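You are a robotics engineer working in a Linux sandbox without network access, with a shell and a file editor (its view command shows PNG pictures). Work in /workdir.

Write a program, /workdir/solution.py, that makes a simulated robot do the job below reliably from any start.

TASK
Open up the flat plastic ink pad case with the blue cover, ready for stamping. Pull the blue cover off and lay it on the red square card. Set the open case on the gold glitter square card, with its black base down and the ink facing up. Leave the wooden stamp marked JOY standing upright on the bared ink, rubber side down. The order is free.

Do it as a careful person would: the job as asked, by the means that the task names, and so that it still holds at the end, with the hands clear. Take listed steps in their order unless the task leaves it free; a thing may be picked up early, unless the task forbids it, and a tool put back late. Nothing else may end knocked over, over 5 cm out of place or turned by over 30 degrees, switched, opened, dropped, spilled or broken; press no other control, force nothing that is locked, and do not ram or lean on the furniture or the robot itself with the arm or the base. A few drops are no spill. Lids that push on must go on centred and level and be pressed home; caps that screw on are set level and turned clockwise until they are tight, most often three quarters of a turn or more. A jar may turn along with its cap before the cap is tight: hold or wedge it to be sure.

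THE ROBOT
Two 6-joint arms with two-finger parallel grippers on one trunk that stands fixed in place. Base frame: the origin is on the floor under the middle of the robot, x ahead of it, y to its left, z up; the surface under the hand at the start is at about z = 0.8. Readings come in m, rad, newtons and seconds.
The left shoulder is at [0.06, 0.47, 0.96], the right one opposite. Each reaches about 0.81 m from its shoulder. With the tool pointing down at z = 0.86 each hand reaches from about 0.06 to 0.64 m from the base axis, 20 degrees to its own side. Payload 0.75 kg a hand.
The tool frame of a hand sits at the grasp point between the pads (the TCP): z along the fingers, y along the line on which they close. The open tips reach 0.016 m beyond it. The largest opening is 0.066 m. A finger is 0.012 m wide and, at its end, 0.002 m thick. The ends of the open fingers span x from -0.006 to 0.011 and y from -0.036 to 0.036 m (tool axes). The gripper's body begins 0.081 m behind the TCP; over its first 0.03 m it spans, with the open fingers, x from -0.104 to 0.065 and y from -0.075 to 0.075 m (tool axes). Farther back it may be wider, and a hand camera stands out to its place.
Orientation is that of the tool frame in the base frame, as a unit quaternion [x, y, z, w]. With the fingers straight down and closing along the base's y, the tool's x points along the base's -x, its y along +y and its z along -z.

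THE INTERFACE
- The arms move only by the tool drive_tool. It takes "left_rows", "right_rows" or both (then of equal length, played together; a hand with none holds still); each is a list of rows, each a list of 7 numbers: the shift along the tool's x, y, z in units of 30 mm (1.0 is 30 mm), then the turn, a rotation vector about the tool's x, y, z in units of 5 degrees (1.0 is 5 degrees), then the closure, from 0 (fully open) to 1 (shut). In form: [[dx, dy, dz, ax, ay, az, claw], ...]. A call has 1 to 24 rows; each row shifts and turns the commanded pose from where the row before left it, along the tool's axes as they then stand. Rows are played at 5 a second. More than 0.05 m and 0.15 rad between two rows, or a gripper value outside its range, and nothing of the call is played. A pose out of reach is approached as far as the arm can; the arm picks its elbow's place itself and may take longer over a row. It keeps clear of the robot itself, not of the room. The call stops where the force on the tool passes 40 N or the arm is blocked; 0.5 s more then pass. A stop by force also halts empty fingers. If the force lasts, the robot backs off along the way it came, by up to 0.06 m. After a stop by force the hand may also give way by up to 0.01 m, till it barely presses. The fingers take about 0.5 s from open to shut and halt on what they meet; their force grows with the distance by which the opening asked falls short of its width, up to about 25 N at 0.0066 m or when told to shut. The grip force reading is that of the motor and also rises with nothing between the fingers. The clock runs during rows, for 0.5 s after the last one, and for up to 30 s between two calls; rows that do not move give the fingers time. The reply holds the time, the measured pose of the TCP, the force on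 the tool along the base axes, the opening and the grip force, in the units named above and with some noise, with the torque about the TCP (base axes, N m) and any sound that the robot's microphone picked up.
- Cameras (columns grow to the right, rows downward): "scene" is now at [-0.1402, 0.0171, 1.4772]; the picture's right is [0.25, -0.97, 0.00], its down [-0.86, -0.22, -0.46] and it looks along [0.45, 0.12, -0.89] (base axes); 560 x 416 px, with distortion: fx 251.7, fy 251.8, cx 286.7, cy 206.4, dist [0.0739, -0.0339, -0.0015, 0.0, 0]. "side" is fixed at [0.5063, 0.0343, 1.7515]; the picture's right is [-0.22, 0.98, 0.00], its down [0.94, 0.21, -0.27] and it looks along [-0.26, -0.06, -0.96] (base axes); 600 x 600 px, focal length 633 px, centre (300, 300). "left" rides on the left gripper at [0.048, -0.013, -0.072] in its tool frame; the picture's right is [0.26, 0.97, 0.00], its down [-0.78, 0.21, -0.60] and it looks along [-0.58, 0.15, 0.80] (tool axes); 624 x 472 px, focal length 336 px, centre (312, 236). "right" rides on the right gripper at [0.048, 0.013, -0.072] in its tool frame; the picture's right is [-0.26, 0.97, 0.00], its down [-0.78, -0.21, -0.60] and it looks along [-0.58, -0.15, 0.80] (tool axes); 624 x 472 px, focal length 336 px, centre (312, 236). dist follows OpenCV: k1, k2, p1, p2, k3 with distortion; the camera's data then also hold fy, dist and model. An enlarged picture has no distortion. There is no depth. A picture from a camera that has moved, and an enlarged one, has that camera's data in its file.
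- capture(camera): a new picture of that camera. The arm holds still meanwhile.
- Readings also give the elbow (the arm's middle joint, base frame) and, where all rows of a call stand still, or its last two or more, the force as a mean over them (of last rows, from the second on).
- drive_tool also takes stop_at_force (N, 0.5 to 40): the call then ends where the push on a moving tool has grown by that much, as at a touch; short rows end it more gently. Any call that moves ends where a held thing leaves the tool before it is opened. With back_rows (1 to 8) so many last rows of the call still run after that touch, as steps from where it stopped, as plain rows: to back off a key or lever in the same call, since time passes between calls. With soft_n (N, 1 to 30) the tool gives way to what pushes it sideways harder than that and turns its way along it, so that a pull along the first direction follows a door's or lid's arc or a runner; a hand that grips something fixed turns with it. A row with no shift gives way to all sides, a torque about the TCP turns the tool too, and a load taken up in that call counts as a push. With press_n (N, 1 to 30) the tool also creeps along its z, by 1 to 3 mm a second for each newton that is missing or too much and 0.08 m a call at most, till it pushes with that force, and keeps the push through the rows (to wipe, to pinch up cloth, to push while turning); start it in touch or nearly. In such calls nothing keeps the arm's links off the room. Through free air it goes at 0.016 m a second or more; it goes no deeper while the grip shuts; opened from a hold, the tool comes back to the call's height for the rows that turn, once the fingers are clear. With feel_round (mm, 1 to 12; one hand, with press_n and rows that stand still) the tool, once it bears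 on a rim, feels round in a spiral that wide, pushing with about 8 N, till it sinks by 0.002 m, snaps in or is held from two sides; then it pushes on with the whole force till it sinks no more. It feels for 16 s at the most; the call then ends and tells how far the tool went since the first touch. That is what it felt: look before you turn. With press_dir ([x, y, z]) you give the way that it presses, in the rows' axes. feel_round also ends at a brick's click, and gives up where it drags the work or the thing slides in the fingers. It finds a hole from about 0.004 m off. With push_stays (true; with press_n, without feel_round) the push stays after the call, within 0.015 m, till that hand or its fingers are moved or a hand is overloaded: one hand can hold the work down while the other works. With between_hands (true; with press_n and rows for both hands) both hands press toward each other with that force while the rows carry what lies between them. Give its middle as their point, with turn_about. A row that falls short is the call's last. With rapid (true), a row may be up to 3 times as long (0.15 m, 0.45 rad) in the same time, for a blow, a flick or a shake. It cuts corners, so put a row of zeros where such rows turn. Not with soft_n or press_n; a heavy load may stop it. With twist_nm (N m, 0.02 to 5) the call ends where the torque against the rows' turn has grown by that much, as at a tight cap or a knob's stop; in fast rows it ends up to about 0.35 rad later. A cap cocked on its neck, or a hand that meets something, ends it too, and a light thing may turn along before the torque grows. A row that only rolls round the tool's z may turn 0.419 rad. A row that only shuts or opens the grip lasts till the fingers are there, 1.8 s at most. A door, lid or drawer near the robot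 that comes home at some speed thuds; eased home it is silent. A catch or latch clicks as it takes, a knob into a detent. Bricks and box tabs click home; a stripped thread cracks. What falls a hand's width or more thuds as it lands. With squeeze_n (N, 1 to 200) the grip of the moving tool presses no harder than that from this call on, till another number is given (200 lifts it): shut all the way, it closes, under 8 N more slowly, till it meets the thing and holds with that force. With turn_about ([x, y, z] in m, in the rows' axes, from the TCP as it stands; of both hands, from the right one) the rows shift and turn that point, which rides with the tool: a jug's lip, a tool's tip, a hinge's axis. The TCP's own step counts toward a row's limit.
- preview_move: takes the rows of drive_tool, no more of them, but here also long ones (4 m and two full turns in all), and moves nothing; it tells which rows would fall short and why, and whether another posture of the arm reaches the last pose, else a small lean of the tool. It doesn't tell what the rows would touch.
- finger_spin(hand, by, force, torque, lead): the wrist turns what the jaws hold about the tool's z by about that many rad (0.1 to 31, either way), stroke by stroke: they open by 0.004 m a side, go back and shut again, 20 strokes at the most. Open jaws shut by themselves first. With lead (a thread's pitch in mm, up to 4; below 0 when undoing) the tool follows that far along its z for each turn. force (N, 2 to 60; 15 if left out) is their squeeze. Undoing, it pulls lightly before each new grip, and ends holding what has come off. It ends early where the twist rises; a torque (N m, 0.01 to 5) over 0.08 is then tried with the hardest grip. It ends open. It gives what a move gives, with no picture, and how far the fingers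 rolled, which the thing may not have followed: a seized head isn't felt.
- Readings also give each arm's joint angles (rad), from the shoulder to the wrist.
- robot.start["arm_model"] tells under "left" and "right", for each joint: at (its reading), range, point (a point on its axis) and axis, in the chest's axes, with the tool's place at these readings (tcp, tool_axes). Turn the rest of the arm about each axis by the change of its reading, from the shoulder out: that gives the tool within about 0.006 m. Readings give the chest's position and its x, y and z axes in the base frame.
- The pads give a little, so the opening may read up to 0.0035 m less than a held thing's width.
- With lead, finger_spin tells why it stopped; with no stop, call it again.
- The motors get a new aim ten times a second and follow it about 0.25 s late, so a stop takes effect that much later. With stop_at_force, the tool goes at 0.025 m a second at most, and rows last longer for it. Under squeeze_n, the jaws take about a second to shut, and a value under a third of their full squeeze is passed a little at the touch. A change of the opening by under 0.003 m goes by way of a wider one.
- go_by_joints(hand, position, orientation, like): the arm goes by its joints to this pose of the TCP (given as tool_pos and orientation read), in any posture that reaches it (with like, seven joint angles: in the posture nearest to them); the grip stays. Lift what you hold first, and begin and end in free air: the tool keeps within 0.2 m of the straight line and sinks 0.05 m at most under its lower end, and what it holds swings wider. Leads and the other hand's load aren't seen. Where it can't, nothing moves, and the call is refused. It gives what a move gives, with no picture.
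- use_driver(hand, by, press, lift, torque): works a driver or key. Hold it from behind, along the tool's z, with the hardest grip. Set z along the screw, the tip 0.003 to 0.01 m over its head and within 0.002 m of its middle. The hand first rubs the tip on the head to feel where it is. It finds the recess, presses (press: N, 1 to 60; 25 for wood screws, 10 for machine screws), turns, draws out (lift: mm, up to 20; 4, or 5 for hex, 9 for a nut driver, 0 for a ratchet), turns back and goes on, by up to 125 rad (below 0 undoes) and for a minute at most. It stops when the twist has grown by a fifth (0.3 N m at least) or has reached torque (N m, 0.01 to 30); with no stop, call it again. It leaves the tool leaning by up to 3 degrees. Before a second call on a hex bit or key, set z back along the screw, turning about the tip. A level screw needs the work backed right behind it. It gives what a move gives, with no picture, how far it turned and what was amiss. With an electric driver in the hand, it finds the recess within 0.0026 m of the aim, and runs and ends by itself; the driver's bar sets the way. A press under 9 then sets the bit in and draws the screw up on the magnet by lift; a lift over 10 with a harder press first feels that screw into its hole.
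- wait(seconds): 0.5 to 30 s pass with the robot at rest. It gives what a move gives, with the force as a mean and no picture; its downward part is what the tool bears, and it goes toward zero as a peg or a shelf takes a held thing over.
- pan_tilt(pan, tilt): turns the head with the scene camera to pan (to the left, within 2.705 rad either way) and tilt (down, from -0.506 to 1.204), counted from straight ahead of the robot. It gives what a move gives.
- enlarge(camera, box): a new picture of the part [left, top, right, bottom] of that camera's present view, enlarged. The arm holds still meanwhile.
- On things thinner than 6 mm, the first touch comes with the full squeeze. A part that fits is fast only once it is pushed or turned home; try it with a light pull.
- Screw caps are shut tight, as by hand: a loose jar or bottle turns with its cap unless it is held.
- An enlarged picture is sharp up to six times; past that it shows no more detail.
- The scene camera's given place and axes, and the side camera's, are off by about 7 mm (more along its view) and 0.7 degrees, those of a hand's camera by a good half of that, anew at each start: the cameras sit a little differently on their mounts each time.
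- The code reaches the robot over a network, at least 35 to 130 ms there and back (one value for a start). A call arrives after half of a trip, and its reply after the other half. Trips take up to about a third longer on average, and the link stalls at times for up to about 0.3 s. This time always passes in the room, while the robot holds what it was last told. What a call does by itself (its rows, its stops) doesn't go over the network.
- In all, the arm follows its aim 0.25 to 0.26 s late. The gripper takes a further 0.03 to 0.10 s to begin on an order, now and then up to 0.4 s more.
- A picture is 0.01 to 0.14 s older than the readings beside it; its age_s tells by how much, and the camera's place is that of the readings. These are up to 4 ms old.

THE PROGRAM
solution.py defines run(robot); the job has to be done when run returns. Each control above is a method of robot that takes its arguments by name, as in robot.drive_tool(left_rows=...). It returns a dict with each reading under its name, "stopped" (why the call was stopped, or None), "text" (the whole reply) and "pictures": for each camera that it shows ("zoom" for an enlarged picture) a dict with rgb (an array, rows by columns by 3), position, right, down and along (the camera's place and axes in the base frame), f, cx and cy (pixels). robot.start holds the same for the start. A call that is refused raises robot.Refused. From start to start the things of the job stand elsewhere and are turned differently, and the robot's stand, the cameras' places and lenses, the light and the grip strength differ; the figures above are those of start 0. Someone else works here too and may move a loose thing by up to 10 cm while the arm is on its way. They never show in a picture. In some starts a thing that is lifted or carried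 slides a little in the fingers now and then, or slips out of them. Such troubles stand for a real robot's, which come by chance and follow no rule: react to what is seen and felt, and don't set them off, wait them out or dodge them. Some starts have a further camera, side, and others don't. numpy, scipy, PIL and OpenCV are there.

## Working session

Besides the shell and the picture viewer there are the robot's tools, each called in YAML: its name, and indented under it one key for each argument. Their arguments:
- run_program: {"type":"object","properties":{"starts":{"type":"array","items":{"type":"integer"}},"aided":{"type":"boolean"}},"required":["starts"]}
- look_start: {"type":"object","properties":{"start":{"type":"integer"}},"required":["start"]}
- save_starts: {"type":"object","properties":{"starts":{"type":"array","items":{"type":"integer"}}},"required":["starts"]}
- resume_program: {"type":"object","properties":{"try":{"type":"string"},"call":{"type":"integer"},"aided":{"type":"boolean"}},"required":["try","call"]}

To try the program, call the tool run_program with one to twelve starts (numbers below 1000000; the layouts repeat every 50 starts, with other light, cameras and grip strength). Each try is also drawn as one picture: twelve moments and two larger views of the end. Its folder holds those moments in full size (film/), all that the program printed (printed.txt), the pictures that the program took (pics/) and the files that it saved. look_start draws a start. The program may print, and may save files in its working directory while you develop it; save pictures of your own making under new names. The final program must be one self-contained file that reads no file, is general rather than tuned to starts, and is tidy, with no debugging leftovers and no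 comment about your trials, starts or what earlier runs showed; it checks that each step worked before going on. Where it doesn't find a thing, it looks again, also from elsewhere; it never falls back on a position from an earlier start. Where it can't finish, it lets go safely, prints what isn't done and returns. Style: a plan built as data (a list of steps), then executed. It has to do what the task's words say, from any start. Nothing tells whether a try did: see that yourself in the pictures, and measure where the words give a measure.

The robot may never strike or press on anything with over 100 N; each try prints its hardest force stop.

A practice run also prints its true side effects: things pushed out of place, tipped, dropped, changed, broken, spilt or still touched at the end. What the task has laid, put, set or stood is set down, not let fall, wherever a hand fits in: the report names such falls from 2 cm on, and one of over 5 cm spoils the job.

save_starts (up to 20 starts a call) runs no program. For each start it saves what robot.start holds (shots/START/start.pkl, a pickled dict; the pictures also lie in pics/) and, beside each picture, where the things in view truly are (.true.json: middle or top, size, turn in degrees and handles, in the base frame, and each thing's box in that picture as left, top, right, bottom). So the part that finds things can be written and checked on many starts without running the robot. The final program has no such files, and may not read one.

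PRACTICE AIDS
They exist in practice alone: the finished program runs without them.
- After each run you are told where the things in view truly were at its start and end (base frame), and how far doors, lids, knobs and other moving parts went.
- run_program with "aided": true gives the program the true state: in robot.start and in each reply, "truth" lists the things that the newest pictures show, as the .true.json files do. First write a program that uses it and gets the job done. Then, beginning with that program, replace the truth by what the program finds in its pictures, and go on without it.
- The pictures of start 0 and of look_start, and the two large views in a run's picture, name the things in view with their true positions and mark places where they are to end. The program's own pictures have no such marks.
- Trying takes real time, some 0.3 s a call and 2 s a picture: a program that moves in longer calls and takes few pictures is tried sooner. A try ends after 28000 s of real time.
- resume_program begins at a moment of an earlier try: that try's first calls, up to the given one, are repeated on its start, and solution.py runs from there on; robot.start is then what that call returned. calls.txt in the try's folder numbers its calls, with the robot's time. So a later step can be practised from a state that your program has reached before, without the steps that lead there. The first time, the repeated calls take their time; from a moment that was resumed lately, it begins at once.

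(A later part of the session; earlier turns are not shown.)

View /workdir/pics/m1.png

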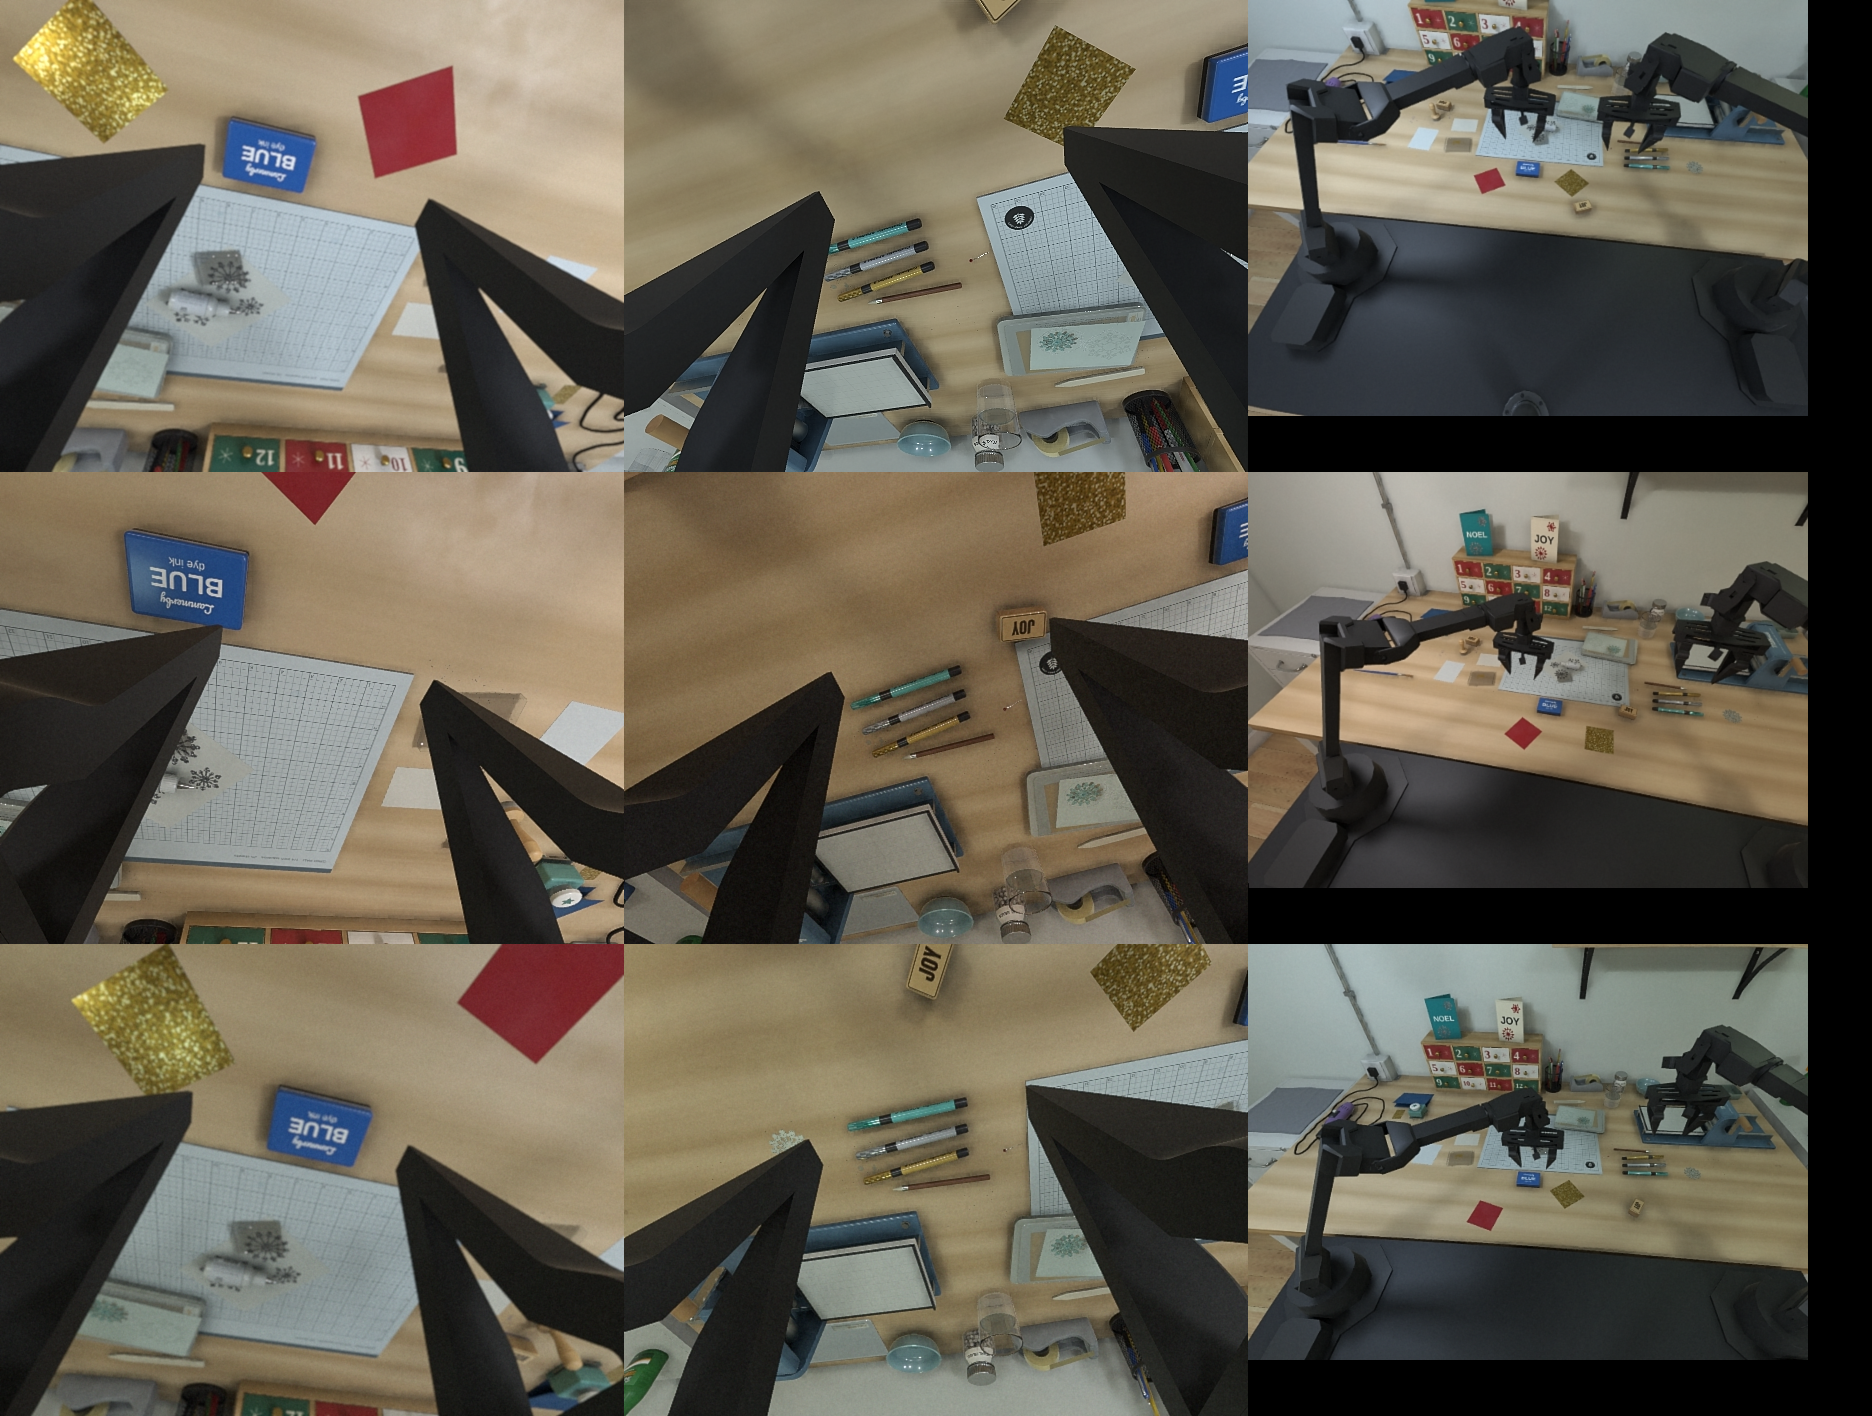

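```bash
cd /workdir; cat > solution.py <<'E'
import numpy as np, os, sys
from scipy.spatial.transform import Rotation as Rot
def pose(r,h): return np.array(r[h+'_tool_pos']), Rot.from_quat(r[h+'_orientation'])
def rows_to(p,R,p1,R1,claw,step=0.03,ang=0.12):
    rv=(R.inv()*R1).as_rotvec()
    n=int(max(1,np.ceil(np.linalg.norm(p1-p)/step),np.ceil(np.linalg.norm(rv)/ang)))
    out=[]
    for i in range(n):
        Ri=R*Rot.from_rotvec(rv*i/n)
        out.append(list(Ri.inv().apply((p1-p)/n)/0.03)+list(np.degrees(rv/n)/5)+[claw])
    return out
def run(robot):
    print(os.getcwd(), os.listdir('.'), sys.version)
    print([m for m in dir(robot) if not m.startswith('_')])
    r=robot.start
    pad=[t for t in r['truth'] if t['name']=='blue ink pad lid'][0]
    c=np.array(pad['centre'])
    Rd=Rot.from_euler('z',-90,degrees=True)*Rot.from_quat([0,1,0,0])
    p,R=pose(r,'left')
    tgt=np.array([c[0],c[1],0.92])
    r=robot.drive_tool(left_rows=rows_to(p,R,tgt,Rd,0))
    print(r['text']); print(list(r.keys()), list(r['pictures'].keys()))
    print(r.get('truth'))
    for i in range(2):
        r=robot.drive_tool(left_rows=[[0]*7]); print('zero',r['left_tool_pos'],r['left_orientation'],r['left_contact_force'])
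    for i in range(3):
        p,R=pose(r,'left')
        r=robot.drive_tool(left_rows=rows_to(p,R,tgt,Rd,0)); print('corr',r['left_tool_pos'],r['left_orientation'],r['left_contact_force'])
    x=robot.capture(camera='left'); print(x['text'])
    robot.capture(camera='side')
    p,R=pose(r,'left')
    tgt=np.array([c[0],c[1],0.86])
    r=robot.drive_tool(left_rows=rows_to(p,R,tgt,Rd,0)); print(r['left_tool_pos'],r['left_orientation'],r['left_contact_force'])
    robot.capture(camera='left')
    x=robot.enlarge(camera='scene',box=[230,130,330,210]); print(x['text'])
    p,R=pose(r,'left')
    tgt=np.array([c[0],c[1],0.826])
    r=robot.drive_tool(left_rows=rows_to(p,R,tgt,Rd,0,step=0.01)); print(r['left_tool_pos'],r['left_orientation'],r['left_contact_force'])
    robot.capture(camera='left')
    r=robot.drive_tool(left_rows=[[0]*6+[1]]); print(r['text'])
    robot.capture(camera='left')
    robot.enlarge(camera='scene',box=[230,130,330,210])
    r=robot.drive_tool(left_rows=[[0,0,-0.3,0,0,0,1]]*6); print(r['text'])
    robot.capture(camera='left')
    robot.enlarge(camera='scene',box=[230,110,330,190])
    r=robot.wait(seconds=3); print(r['text'])
    x=robot.enlarge(camera='scene',box=[230,110,330,190]); print(x.get('truth'))
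E
```

```text
(no output)
```

run_program:
  starts: [1]
  aided: true

```text
start 1: the program ran to its end; ended at 17 s after 21 calls; force stops 0; side effects: ink blue/cap is still touched; picture: runs/002_start1/film.png
truly, at the start (base frame, m): blue ink pad middle [0.42, 0.07, 0.807], turned -90.0 degrees; red square card middle [0.367, 0.188, 0.8], turned 31.0 degrees; gold glitter card middle [0.389, -0.075, 0.8], turned 138.0 degrees; joy stamp middle [0.291, -0.108, 0.813], turned 112.0 degrees; blue ink pad lid middle [0.42, 0.07, 0.812], turned -90.0 degrees; small acrylic block middle [0.562, 0.042, 0.809], turned -75.0 degrees; medium silver snowflake middle [0.577, 0.052, 0.804], turned -88.0 degrees; teal sparkle pen middle [0.477, -0.315, 0.806], turned 92.0 degrees; glue nozzle middle [0.617, 0.062, 0.816], turned -5.0 degrees; silver sparkle pen middle [0.514, -0.318, 0.806], turned 95.0 degrees; fine-tip glue bottle middle [0.614, 0.022, 0.816], turned -5.0 degrees; small silver snowflake middle [0.619, 0.083, 0.804], turned -67.0 degrees; white card panel middle [0.618, 0.045, 0.804], turned -129.0 degrees; grid paper pad middle [0.624, 0.039, 0.802], turned -90.0 degrees; teal pen cap middle [0.479, -0.37, 0.806], turned 92.0 degrees; large acrylic block middle [0.505, 0.325, 0.806], turned -82.0 degrees
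truly, at the end (base frame, m): blue ink pad middle [0.418, 0.073, 0.834], turned -90.0 degrees; red square card middle [0.367, 0.188, 0.8], turned 31.0 degrees; gold glitter card middle [0.389, -0.075, 0.8], turned 138.0 degrees; joy stamp middle [0.291, -0.108, 0.813], turned 112.0 degrees; blue ink pad lid middle [0.418, 0.073, 0.84], turned -90.0 degrees; small acrylic block middle [0.562, 0.042, 0.809], turned -75.0 degrees; fine-tip glue bottle middle [0.614, 0.022, 0.816], turned -5.0 degrees; white card panel middle [0.618, 0.045, 0.804], turned -129.0 degrees; grid paper pad middle [0.624, 0.039, 0.802], turned -90.0 degrees; large silver snowflake middle [0.634, 0.016, 0.804], turned -33.0 degrees; large acrylic block middle [0.505, 0.325, 0.806], turned -82.0 degrees; cream note card middle [0.605, 0.325, 0.8], turned -87.0 degrees; teal sparkle pen middle [0.477, -0.315, 0.806], turned 92.0 degrees; silver sparkle pen middle [0.514, -0.318, 0.806], turned 95.0 degrees; teal pen cap middle [0.479, -0.37, 0.806], turned 92.0 degrees; gold sparkle pen middle [0.551, -0.322, 0.806], turned 98.0 degrees
262, -0.3909, 1.2478]
chest position: [0.0, -0.0001, 0.9598]
chest axes: [[1.0, 0.0, 0.0], [0.0, 1.0, 0.0], [0.0, 0.0, 1.0]]
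head pan, tilt: [0.119, 1.009]
[{'name': 'blue ink pad', 'centre': [0.418, 0.073, 0.834], 'size': [0.075, 0.052, 0.014], 'yaw': -90.0, 'tilt': 3, 'foot_top_z': [0.825, 0.843]}, {'name': 'red square card', 'centre': [0.367, 0.188, 0.8], 'size': [0.08, 0.08, 0.0], 'yaw': 31.0, 'tilt': 0, 'foot_top_z': [0.8, 0.8]}, {'name': 'gold glitter card', 'centre': [0.389, -0.075, 0.8], 'size': [0.08, 0.08, 0.0], 'yaw': 138.0, 'tilt': 0, 'foot_top_z': [0.8, 0.8]}, {'name': 'joy stamp', 'centre': [0.291, -0.108, 0.813], 'size': [0.05, 0.03, 0.026], 'yaw': 112.0, 'tilt': 0, 'foot_top_z': [0.8, 0.826]}, {'name': 'blue ink pad lid', 'centre': [0.418, 0.073, 0.84], 'size': [0.075, 0.052, 0.011], 'yaw': -90.0, 'tilt': 3, 'foot_top_z': [0.832, 0.847]}, {'name': 'small acrylic block', 'centre': [0.562, 0.042, 0.809], 'size': [0.048, 0.048, 0.01], 'yaw': -75.0, 'tilt': 0, 'foot_top_z': [0.804, 0.814]}, {'name': 'small silver snowflake', 'centre': [0.619, 0.083, 0.804], 'size': [0.035, 0.031, 0.0], 'yaw': -67.0, 'tilt': 0, 'foot_top_z': [0.804, 0.804]}, {'name': 'fine-tip glue bottle', 'centre': [0.614, 0.022, 0.816], 'size': [0.024, 0.024, 0.061], 'yaw': -5.0, 'tilt': 90, 'foot_top_z': [0.804, 0.828]}, {'name': 'white card panel', 'centre': [0.618, 0.045, 0.804], 'size': [0.108, 0.14, 0.001], 'yaw': -129.0, 'tilt': 0, 'foot_top_z': [0.803, 0.804]}, {'name': 'grid paper pad', 'centre': [0.624, 0.039, 0.802], 'size': [0.432, 0.318, 0.004], 'yaw': -90.0, 'tilt': 0, 'foot_top_z': [0.8, 0.803]}, {'name': 'large silver snowflake', 'centre': [0.634, 0.016, 0.804], 'size': [0.07, 0.061, 0.0], 'yaw': -33.0, 'tilt': 0, 'foot_top_z': [0.804, 0.804]}, {'name': 'large acrylic block', 'centre': [0.505, 0.325, 0.806], 'size': [0.084, 0.064, 0.012], 'yaw': -82.0, 'tilt': 0, 'foot_top_z': [0.8, 0.812]}, {'name':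 'cream note card', 'centre': [0.605, 0.325, 0.8], 'size': [0.089, 0.064, 0.0], 'yaw': -87.0, 'tilt': 0, 'foot_top_z': [0.8, 0.8]}, {'name': 'teal sparkle pen', 'centre': [0.477, -0.315, 0.806], 'size': [0.011, 0.011, 0.139], 'yaw': 92.0, 'tilt': 90, 'foot_top_z': [0.8, 0.811]}, {'name': 'silver sparkle pen', 'centre': [0.514, -0.318, 0.806], 'size': [0.011, 0.011, 0.139], 'yaw': 95.0, 'tilt': 90, 'foot_top_z': [0.8, 0.811]}, {'name': 'teal pen cap', 'centre': [0.479, -0.37, 0.806], 'size': [0.011, 0.011, 0.04], 'yaw': 92.0, 'tilt': 90, 'foot_top_z': [0.8, 0.811]}]
```

```bash
cd /workdir/runs/002_start1; ls . pics film; cat calls.txt | cut -c1-200; grep -v "^\[{'name" printed.txt | grep -v -E "^(chest|head|right_)" | cut -c1-400
```

```text
.:
calls.txt
film
film.png
pics
printed.txt
solution.py

film:
00_0s.png
01_0s.png
02_6s.png
03_6s.png
04_6s.png
05_12s.png
06_12s.png
07_17s.png
08_17s.png
09_17s.png
10_17s.png
11_17s.png

pics:
000_left.json
000_left.png
000_right.json
000_right.png
000_scene.json
000_scene.png
000_side.json
000_side.png
008_left.json
008_left.png
009_side.json
009_side.png
011_left.json
011_left.png
012_zoom.json
012_zoom.png
014_left.json
014_left.png
017_left.json
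017_left.png
018_zoom.json
018_zoom.png
020_left.json
020_left.png
021_zoom.json
021_zoom.png
024_zoom.json
024_zoom.png
1 3.4 s drive_tool
2 4.1 s drive_tool
3 4.9 s drive_tool
4 5.7 s drive_tool
5 6.4 s drive_tool
6 7.2 s drive_tool
7 7.2 s capture
8 7.3 s capture
9 8.5 s drive_tool
10 8.5 s capture
11 8.6 s enlarge
12 10.1 s drive_tool
13 10.1 s capture
14 11.6 s drive_tool
15 11.6 s capture
16 11.7 s enlarge
17 13.5 s drive_tool
18 13.5 s capture
19 13.6 s enlarge
20 17.1 s wait
21 17.2 s enlarge
/workdir/runs/002_start1 ['.link', 'solution.py', 'printed.txt', 'pics'] 3.13.15 (main, Aug  5 2026, 12:25:43) [GCC 15.3.0]
['Refused', 'start']
t: 3.4
left_tool_pos: [0.4176, 0.0712, 0.9266]
left_orientation: [0.705, 0.71, 0.001, 0.004]
left_contact_force: [-10.3, 11.0, 0.4]
left_moment: [0.37, 0.24, 0.01]
left_opening: 0.066
left_gripper_force: 0.1
left_joint angles: [0.841, 0.682, 0.0, 0.986, -0.002, 1.466, -0.723]
left_elbow: [0.2167, 0.2952, 1.1551]
left joints allow a turn about the tool's z of: [2.269, -3.665]
['stopped', 'text', 't', 'left_tool_pos', 'left_orientation', 'left_contact_force', 'left_moment', 'left_opening', 'left_gripper_force', 'left_joint angles', 'left_elbow', 'right_tool_pos', 'right_orientation', 'right_contact_force', 'right_moment', 'right_opening', 'right_gripper_force', 'right_joint angles', 'right_elbow', "left joints allow a turn about the tool's z of", 'chest position', 'ches
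zero [0.4179, 0.0709, 0.9265] [0.706, 0.708, 0.0, 0.005] [-6.3, 5.1, 2.2]
zero [0.418, 0.0709, 0.9264] [0.706, 0.708, 0.0, 0.005] [-6.5, 5.4, 3.0]
corr [0.4196, 0.0699, 0.9188] [0.706, 0.708, 0.0, 0.0] [-18.8, 20.7, -4.2]
corr [0.4205, 0.0693, 0.9206] [0.708, 0.706, 0.0, -0.002] [-20.3, 21.4, -4.4]
corr [0.4206, 0.0692, 0.9206] [0.708, 0.706, 0.0, -0.002] [-3.1, 2.5, 2.5]
taken
[0.4219, 0.0688, 0.8637] [0.708, 0.706, -0.001, 0.004] [4.1, -3.6, 6.6]
5.21 times; it has an f, cx and cy of its own
[0.4204, 0.0705, 0.8259] [0.706, 0.708, 0.0, 0.0] [3.3, -1.8, 4.9]
t: 11.6
left_tool_pos: [0.42, 0.0708, 0.8245]
left_orientation: [0.706, 0.708, 0.001, 0.001]
left_contact_force: [1.6, 0.5, 6.0]
left_mean force: [2.34, -1.74, 5.8]
left_moment: [0.04, 0.22, 0.03]
left_opening: 0.0513
left_gripper_force: 33.1
left_joint angles: [0.838, 0.794, 0.0, 1.127, -0.002, 1.218, -0.731]
left_elbow: [0.2308, 0.2801, 1.1279]
left joints allow a turn about the tool's z of: [2.269, -3.665]
t: 13.5
left_tool_pos: [0.4166, 0.0746, 0.8494]
left_orientation: [0.706, 0.708, 0.002, -0.025]
left_contact_force: [-2.2, 2.2, -9.9]
left_moment: [-0.39, -0.21, 0.01]
left_opening: 0.0513
left_gripper_force: 33.5
left_joint angles: [0.838, 0.784, 0.0, 1.063, -0.002, 1.346, -0.731]
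left_elbow: [0.23, 0.2811, 1.1309]
left joints allow a turn about the tool's z of: [2.269, -3.665]
t: 17.1
left_tool_pos: [0.4172, 0.0738, 0.8517]
left_orientation: [0.706, 0.708, 0.002, -0.023]
left_contact_force: [1.3, -1.1, -8.0]
left_mean force: [-0.3, 1.02, -9.13]
left_moment: [-0.32, -0.18, 0.0]
left_opening: 0.0513
left_gripper_force: 33.1
left_joint angles: [0.838, 0.78, 0.0, 1.059, -0.002, 1.347, -0.731]
left_elbow: [0.23, 0.2819, 1.1312]
```

View /workdir/runs/002_start1/film.png

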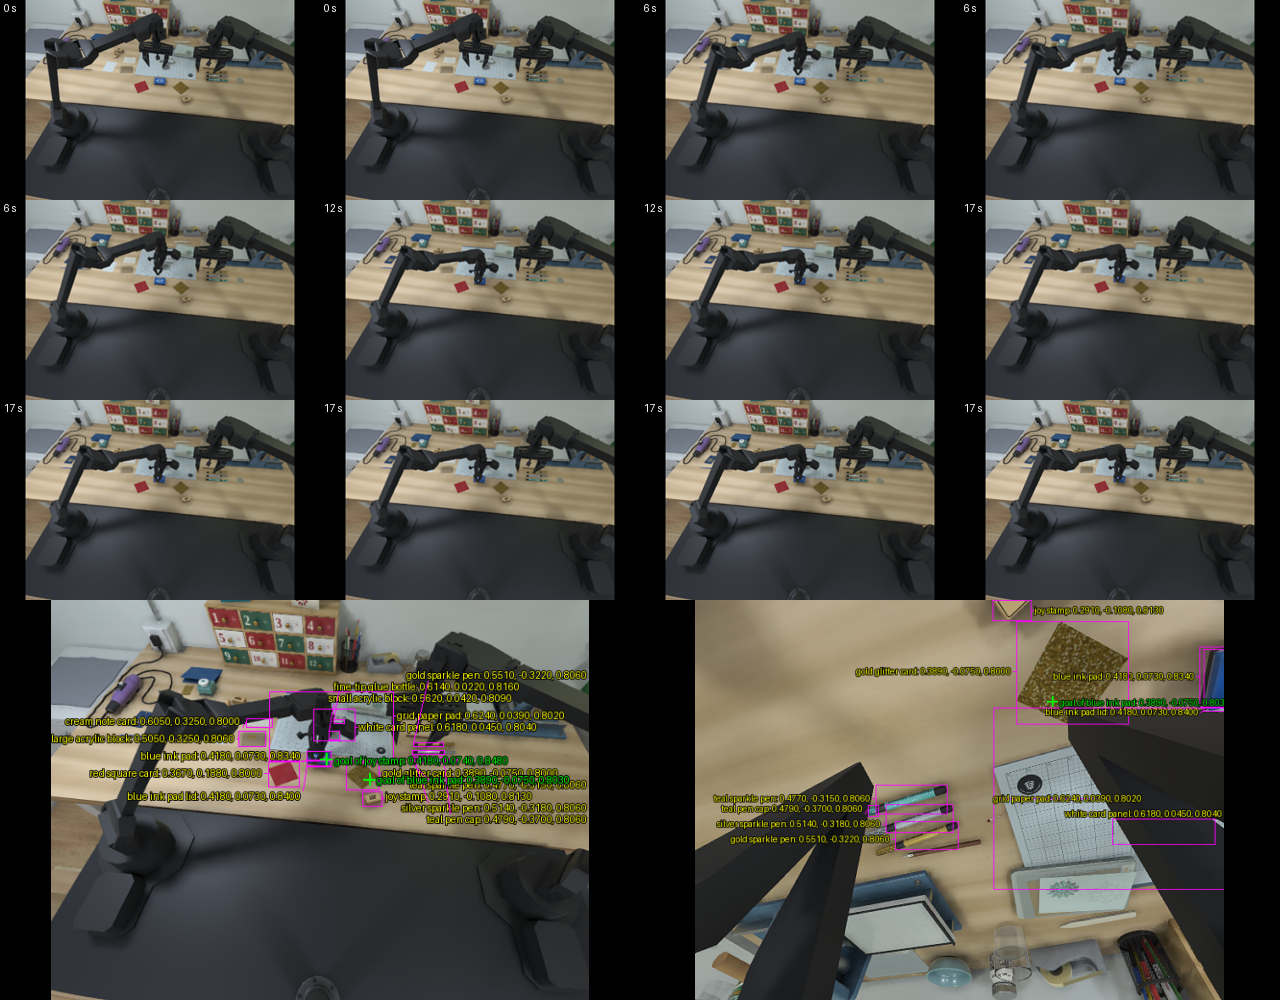

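```bash
cd /workdir; cat > mont.py <<'E'
import sys
from PIL import Image, ImageDraw
def mont(files,out,cols=3,w=624,h=472):
    rows=(len(files)+cols-1)//cols
    W=Image.new('RGB',(w*cols,h*rows))
    for i,f in enumerate(files):
        im=Image.open(f).convert('RGB'); s=min(w/im.width,h/im.height)
        if abs(s-1)>1e-3: im=im.resize((int(im.width*s),int(im.height*s)),Image.LANCZOS)
        ImageDraw.Draw(im).text((4,4),'/'.join(f.split('/')[-3:]).replace('pics/',''),fill=(255,255,0))
        W.paste(im,(w*(i%cols),h*(i//cols)))
    W.save(out)
if __name__=='__main__':
    a=sys.argv[1:]
    cols=int(a[0]); w=int(a[1])
    mont(a[2:],'/workdir/pics/m.png',cols,w,int(w*472/624))
E
cd runs/002_start1/pics; python3 ../../../mont.py 3 624 008_left.png 011_left.png 014_left.png 017_left.png 018_zoom.png 024_zoom.png
```

```text
(no output)
```

View /workdir/pics/m.png

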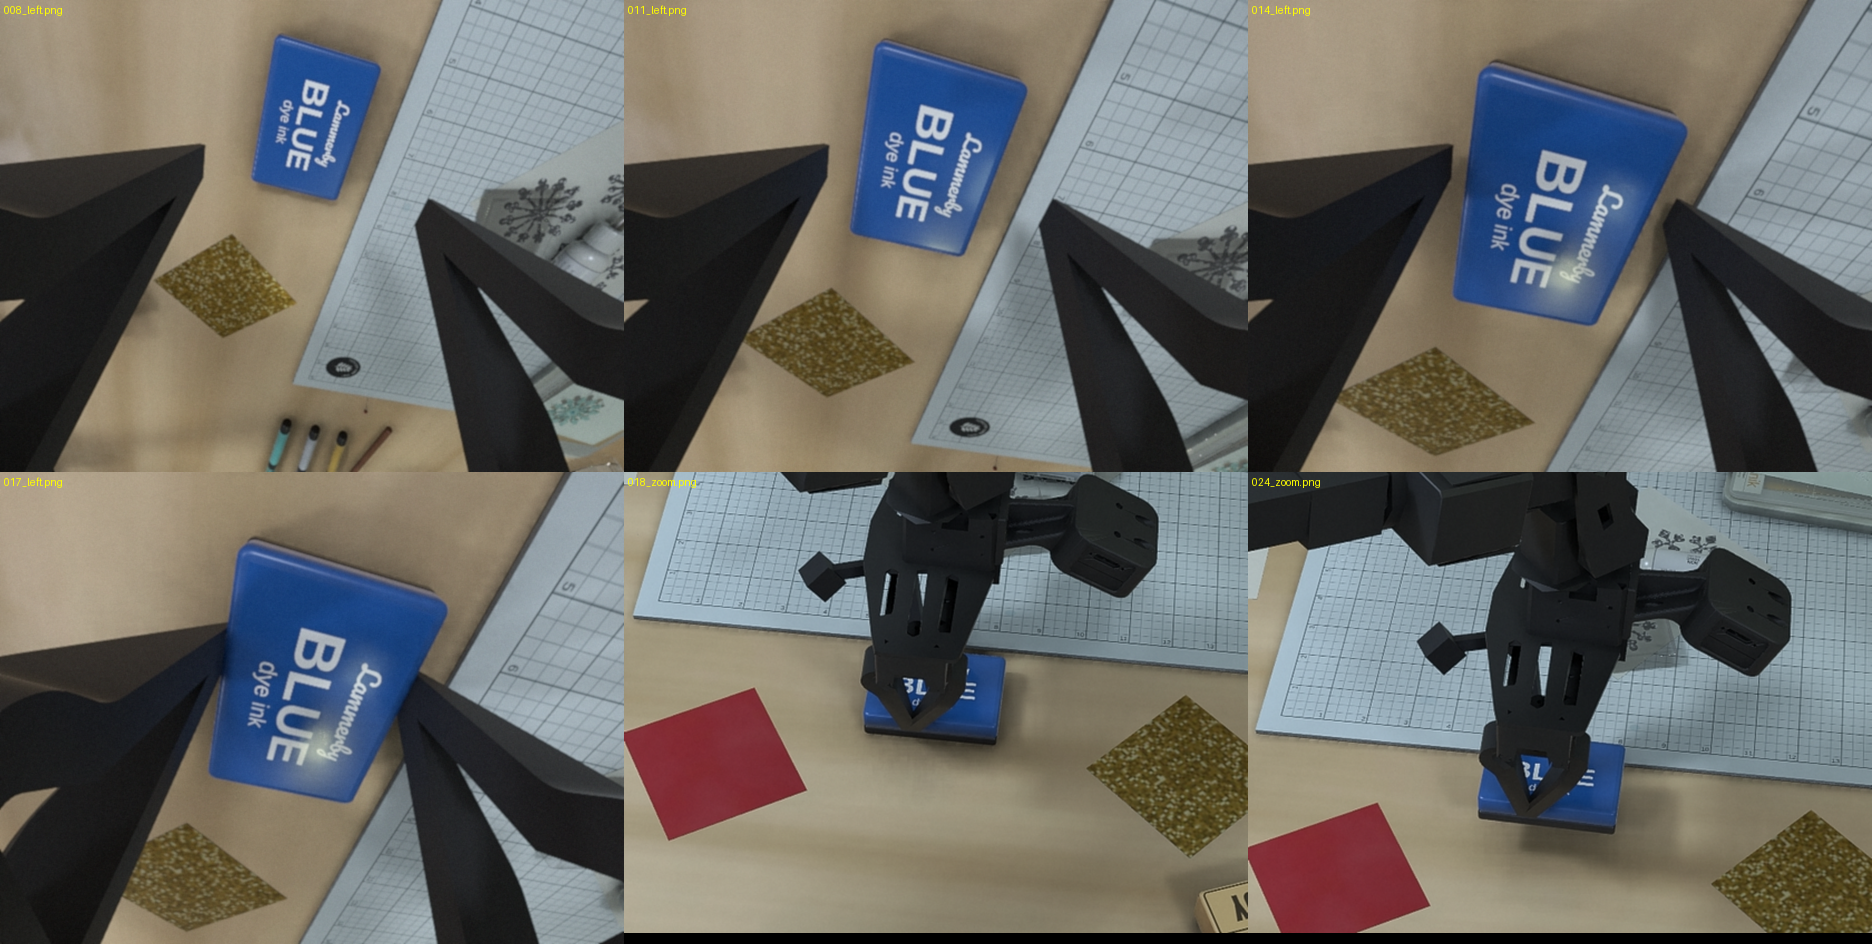

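```bash
cd /workdir; cat > solution.py <<'E'
import numpy as np, os, sys
from scipy.spatial.transform import Rotation as Rot
def pose(r,h): return np.array(r[h+'_tool_pos']), Rot.from_quat(r[h+'_orientation'])
def rows_to(p,R,p1,R1,claw,step=0.03,ang=0.12):
    rv=(R.inv()*R1).as_rotvec()
    n=int(max(1,np.ceil(np.linalg.norm(p1-p)/step),np.ceil(np.linalg.norm(rv)/ang)))
    out=[]
    for i in range(n):
        Ri=R*Rot.from_rotvec(rv*i/n)
        out.append(list(Ri.inv().apply((p1-p)/n)/0.03)+list(np.degrees(rv/n)/5)+[claw])
    return out
def run(robot):
    print(os.path.exists('/workdir/mont.py'))
    r=robot.start
    Rd=Rot.from_euler('z',-90,degrees=True)*Rot.from_quat([0,1,0,0])
    p,R=pose(r,'left')
    cmd=np.array([0.40,0.07,0.92])
    r=robot.drive_tool(left_rows=rows_to(p,R,cmd,Rd,0))
    def show(tag):
        p,R=pose(r,'left')
        print('%-14s t=%5.1f'%(tag,r['t']),'pos',np.round(p*1000,1),'err',np.round((p-cmd)*1000,1),'rot',np.round(np.degrees((R*Rd.inv()).as_rotvec()),1),r['left_contact_force'],[r['left_joint angles'][i] for i in (0,1,3,4,5,6)], r['stopped'])
    show('first')
    print(robot.preview_move(left_rows=[[0,0,1,0,0,0,0]]))
    def mv(d,n=1,z=0):
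        nonlocal r,cmd
        d=np.array(d)/1000; cmd=cmd+d
        r=robot.drive_tool(left_rows=[list(Rd.inv().apply(d/n)/0.03)+[0,0,0,0]]*n+[[0]*7]*z); show('%s/%d+%d'%(np.round(d*1000).astype(int).tolist(),n,z))
    mv([0,0,0],5)
    mv([0,0,30],3); mv([0,0,0],5); mv([0,0,30],3); mv([0,0,-30],3); mv([0,0,0],5); mv([0,0,-30],3)
    mv([0,0,30],1); mv([0,0,-30],1); mv([0,0,30],10); mv([0,0,-30],10);mv([0,0,30],3,5); mv([0,0,-30],3,5)
    for i in range(4): mv([0,0,-2])
    for i in range(8): mv([0,0,2])
    for i in range(4): mv([0,0,-2])
    for i in range(3): mv([0,0,6])
    for i in range(3): mv([0,0,-6])
    for i in range(4): mv([2,0,0])
    for i in range(4): mv([-2,0,0])
    for i in range(4): mv([0,2,0])
    for i in range(4): mv([0,-2,0])
    mv([30,0,0],3); mv([-30,0,0],3); mv([0,30,0],3); mv([0,-30,0],3)
    r=robot.wait(seconds=5); show('wait')
E
```

```text
(no output)
```

run_program:
  starts: [1]
  aided: true

```text
start 1: the program ran to its end; ended at 63 s after 58 calls; force stops 0; side effects: none; picture: runs/003_start1/film.png
truly, at the start (base frame, m): blue ink pad middle [0.42, 0.07, 0.807], turned -90.0 degrees; red square card middle [0.367, 0.188, 0.8], turned 31.0 degrees; gold glitter card middle [0.389, -0.075, 0.8], turned 138.0 degrees; joy stamp middle [0.291, -0.108, 0.813], turned 112.0 degrees; blue ink pad lid middle [0.42, 0.07, 0.812], turned -90.0 degrees; small acrylic block middle [0.562, 0.042, 0.809], turned -75.0 degrees; medium silver snowflake middle [0.577, 0.052, 0.804], turned -88.0 degrees; teal sparkle pen middle [0.477, -0.315, 0.806], turned 92.0 degrees; glue nozzle middle [0.617, 0.062, 0.816], turned -5.0 degrees; silver sparkle pen middle [0.514, -0.318, 0.806], turned 95.0 degrees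; fine-tip glue bottle middle [0.614, 0.022, 0.816], turned -5.0 degrees; small silver snowflake middle [0.619, 0.083, 0.804], turned -67.0 degrees; white card panel middle [0.618, 0.045, 0.804], turned -129.0 degrees; grid paper pad middle [0.624, 0.039, 0.802], turned -90.0 degrees; teal pen cap middle [0.479, -0.37, 0.806], turned 92.0 degrees; large acrylic block middle [0.505, 0.325, 0.806], turned -82.0 degrees
truly, at the end (base frame, m): blue ink pad middle [0.42, 0.07, 0.807], turned -90.0 degrees; red square card middle [0.367, 0.188, 0.8], turned 31.0 degrees; gold glitter card middle [0.389, -0.075, 0.8], turned 138.0 degrees; joy stamp middle [0.291, -0.108, 0.813], turned 112.0 degrees; blue ink pad lid middle [0.42, 0.07, 0.812], turned -90.0 degrees; small acrylic block middle [0.562, 0.042, 0.809], turned -75.0 degrees; medium silver snowflake middle [0.577, 0.052, 0.804], turned -88.0 degrees; glue nozzle middle [0.617, 0.062, 0.816], turned -5.0 degrees; fine-tip glue bottle middle [0.614, 0.022, 0.816], turned -5.0 degrees; small silver snowflake middle [0.619, 0.083, 0.804], turned -67.0 degrees; white card panel middle [0.618, 0.045, 0.804], turned -129.0 degrees; grid paper pad middle [0.624, 0.039, 0.802], turned -90.0 degrees; large silver snowflake middle [0.634, 0.016, 0.804], turned -33.0 degrees; large acrylic block middle [0.505, 0.325, 0.806], turned -82.0 degrees; teal sparkle pen middle [0.477, -0.315, 0.806], turned 92.0 degrees; silver sparkle pen middle [0.514, -0.318, 0.806], turned 95.0 degrees
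None
[-2, 0, 0]/1+0 t= 45.2 pos [405.9  70.1 923.2] err [1.9 0.1 3.2] rot [-0.2 -0.3  0.2] [8.2, -10.4, 5.2] [0.859, 0.656, 1.044, -0.002, 1.438, -0.71] None
[-2, 0, 0]/1+0 t= 46.0 pos [403.8  70.  921.5] err [1.8 0.  1.5] rot [ 0.1 -0.1  0.2] [10.2, -11.2, 4.6] [0.862, 0.656, 1.049, -0.002, 1.438, -0.707] None
[-2, 0, 0]/1+0 t= 46.8 pos [401.7  70.7 918. ] err [ 1.7  0.7 -2. ] rot [0.4 0.2 0.2] [12.6, -13.7, 3.2] [0.864, 0.656, 1.061, -0.002, 1.431, -0.705] None
[0, 2, 0]/1+0  t= 47.5 pos [400.9  71.4 915.5] err [ 0.9 -0.6 -4.5] rot [0.5 0.3 0.1] [13.9, -15.4, 3.1] [0.864, 0.656, 1.07, -0.002, 1.428, -0.705] None
[0, 2, 0]/1+0  t= 48.3 pos [399.6  72.6 912.5] err [-0.4 -1.4 -7.5] rot [0.7 0.6 0.2] [15.5, -18.4, 2.7] [0.864, 0.656, 1.08, -0.002, 1.422, -0.705] None
[0, 2, 0]/1+0  t= 49.0 pos [398.7  74.2 909.8] err [ -1.3  -1.8 -10.2] rot [1.  0.8 0.2] [18.2, -21.7, 1.6] [0.864, 0.656, 1.089, -0.002, 1.419, -0.705] None
[0, 2, 0]/1+0  t= 49.8 pos [398.8  76.4 907.2] err [ -1.2  -1.6 -12.8] rot [1.2 1.1 0.2] [19.1, -22.7, 1.2] [0.86, 0.654, 1.1, -0.002, 1.415, -0.709] None
[0, -2, 0]/1+0 t= 50.6 pos [399.   76.8 907.1] err [ -1.    0.8 -12.9] rot [1.2 1.1 0.2] [17.4, -19.2, -0.1] [0.86, 0.654, 1.1, -0.002, 1.415, -0.709] None
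[0, -2, 0]/1+0 t= 51.3 pos [399.   76.7 907.3] err [ -1.    2.7 -12.7] rot [1.2 0.9 0.2] [-0.6, 1.7, -6.6] [0.86, 0.654, 1.1, -0.002, 1.414, -0.709] None
[0, -2, 0]/1+0 t= 52.1 pos [399.3  74.7 909.4] err [ -0.7   2.7 -10.6] rot [1.1 0.7 0.2] [-4.9, 8.3, -7.7] [0.862, 0.654, 1.094, -0.002, 1.415, -0.707] None
[0, -2, 0]/1+0 t= 52.9 pos [399.6  72.9 913. ] err [-0.4  2.9 -7. ] rot [0.6 0.5 0.2] [-7.7, 11.4, -7.6] [0.864, 0.653, 1.082, -0.002, 1.421, -0.705] None
[30, 0, 0]/3+0 t= 54.0 pos [428.   68.5 925.7] err [-2.  -1.5  5.7] rot [-0.2 -0.4  0.2] [-20.8, 21.6, -5.8] [0.829, 0.726, 0.909, -0.002, 1.499, -0.738] None
[-30, 0, 0]/3+0 t= 55.2 pos [401.9  70.9 906.8] err [  1.9   0.9 -13.2] rot [1.3 1.  0.2] [20.5, -22.1, 0.8] [0.862, 0.682, 1.054, -0.002, 1.435, -0.707] None
[0, 30, 0]/3+0 t= 56.3 pos [398.5  99.6 907.6] err [ -1.5  -0.4 -12.4] rot [1.1 1.1 0.2] [17.9, -19.2, -0.1] [0.831, 0.585, 1.222, -0.002, 1.361, -0.738] None
[0, -30, 0]/3+0 t= 57.5 pos [400.4  74.3 925.2] err [0.4 4.3 5.2] rot [-0.4 -0.4  0.2] [-16.5, 20.0, -5.1] [0.86, 0.623, 1.096, -0.002, 1.414, -0.709] None
wait           t= 63.1 pos [400.5  72.8 925.6] err [0.5 2.8 5.6] rot [-0.6 -0.4  0.2] [-11.2, 13.0, -2.6] [0.862, 0.627, 1.087, -0.002, 1.417, -0.707] None
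```

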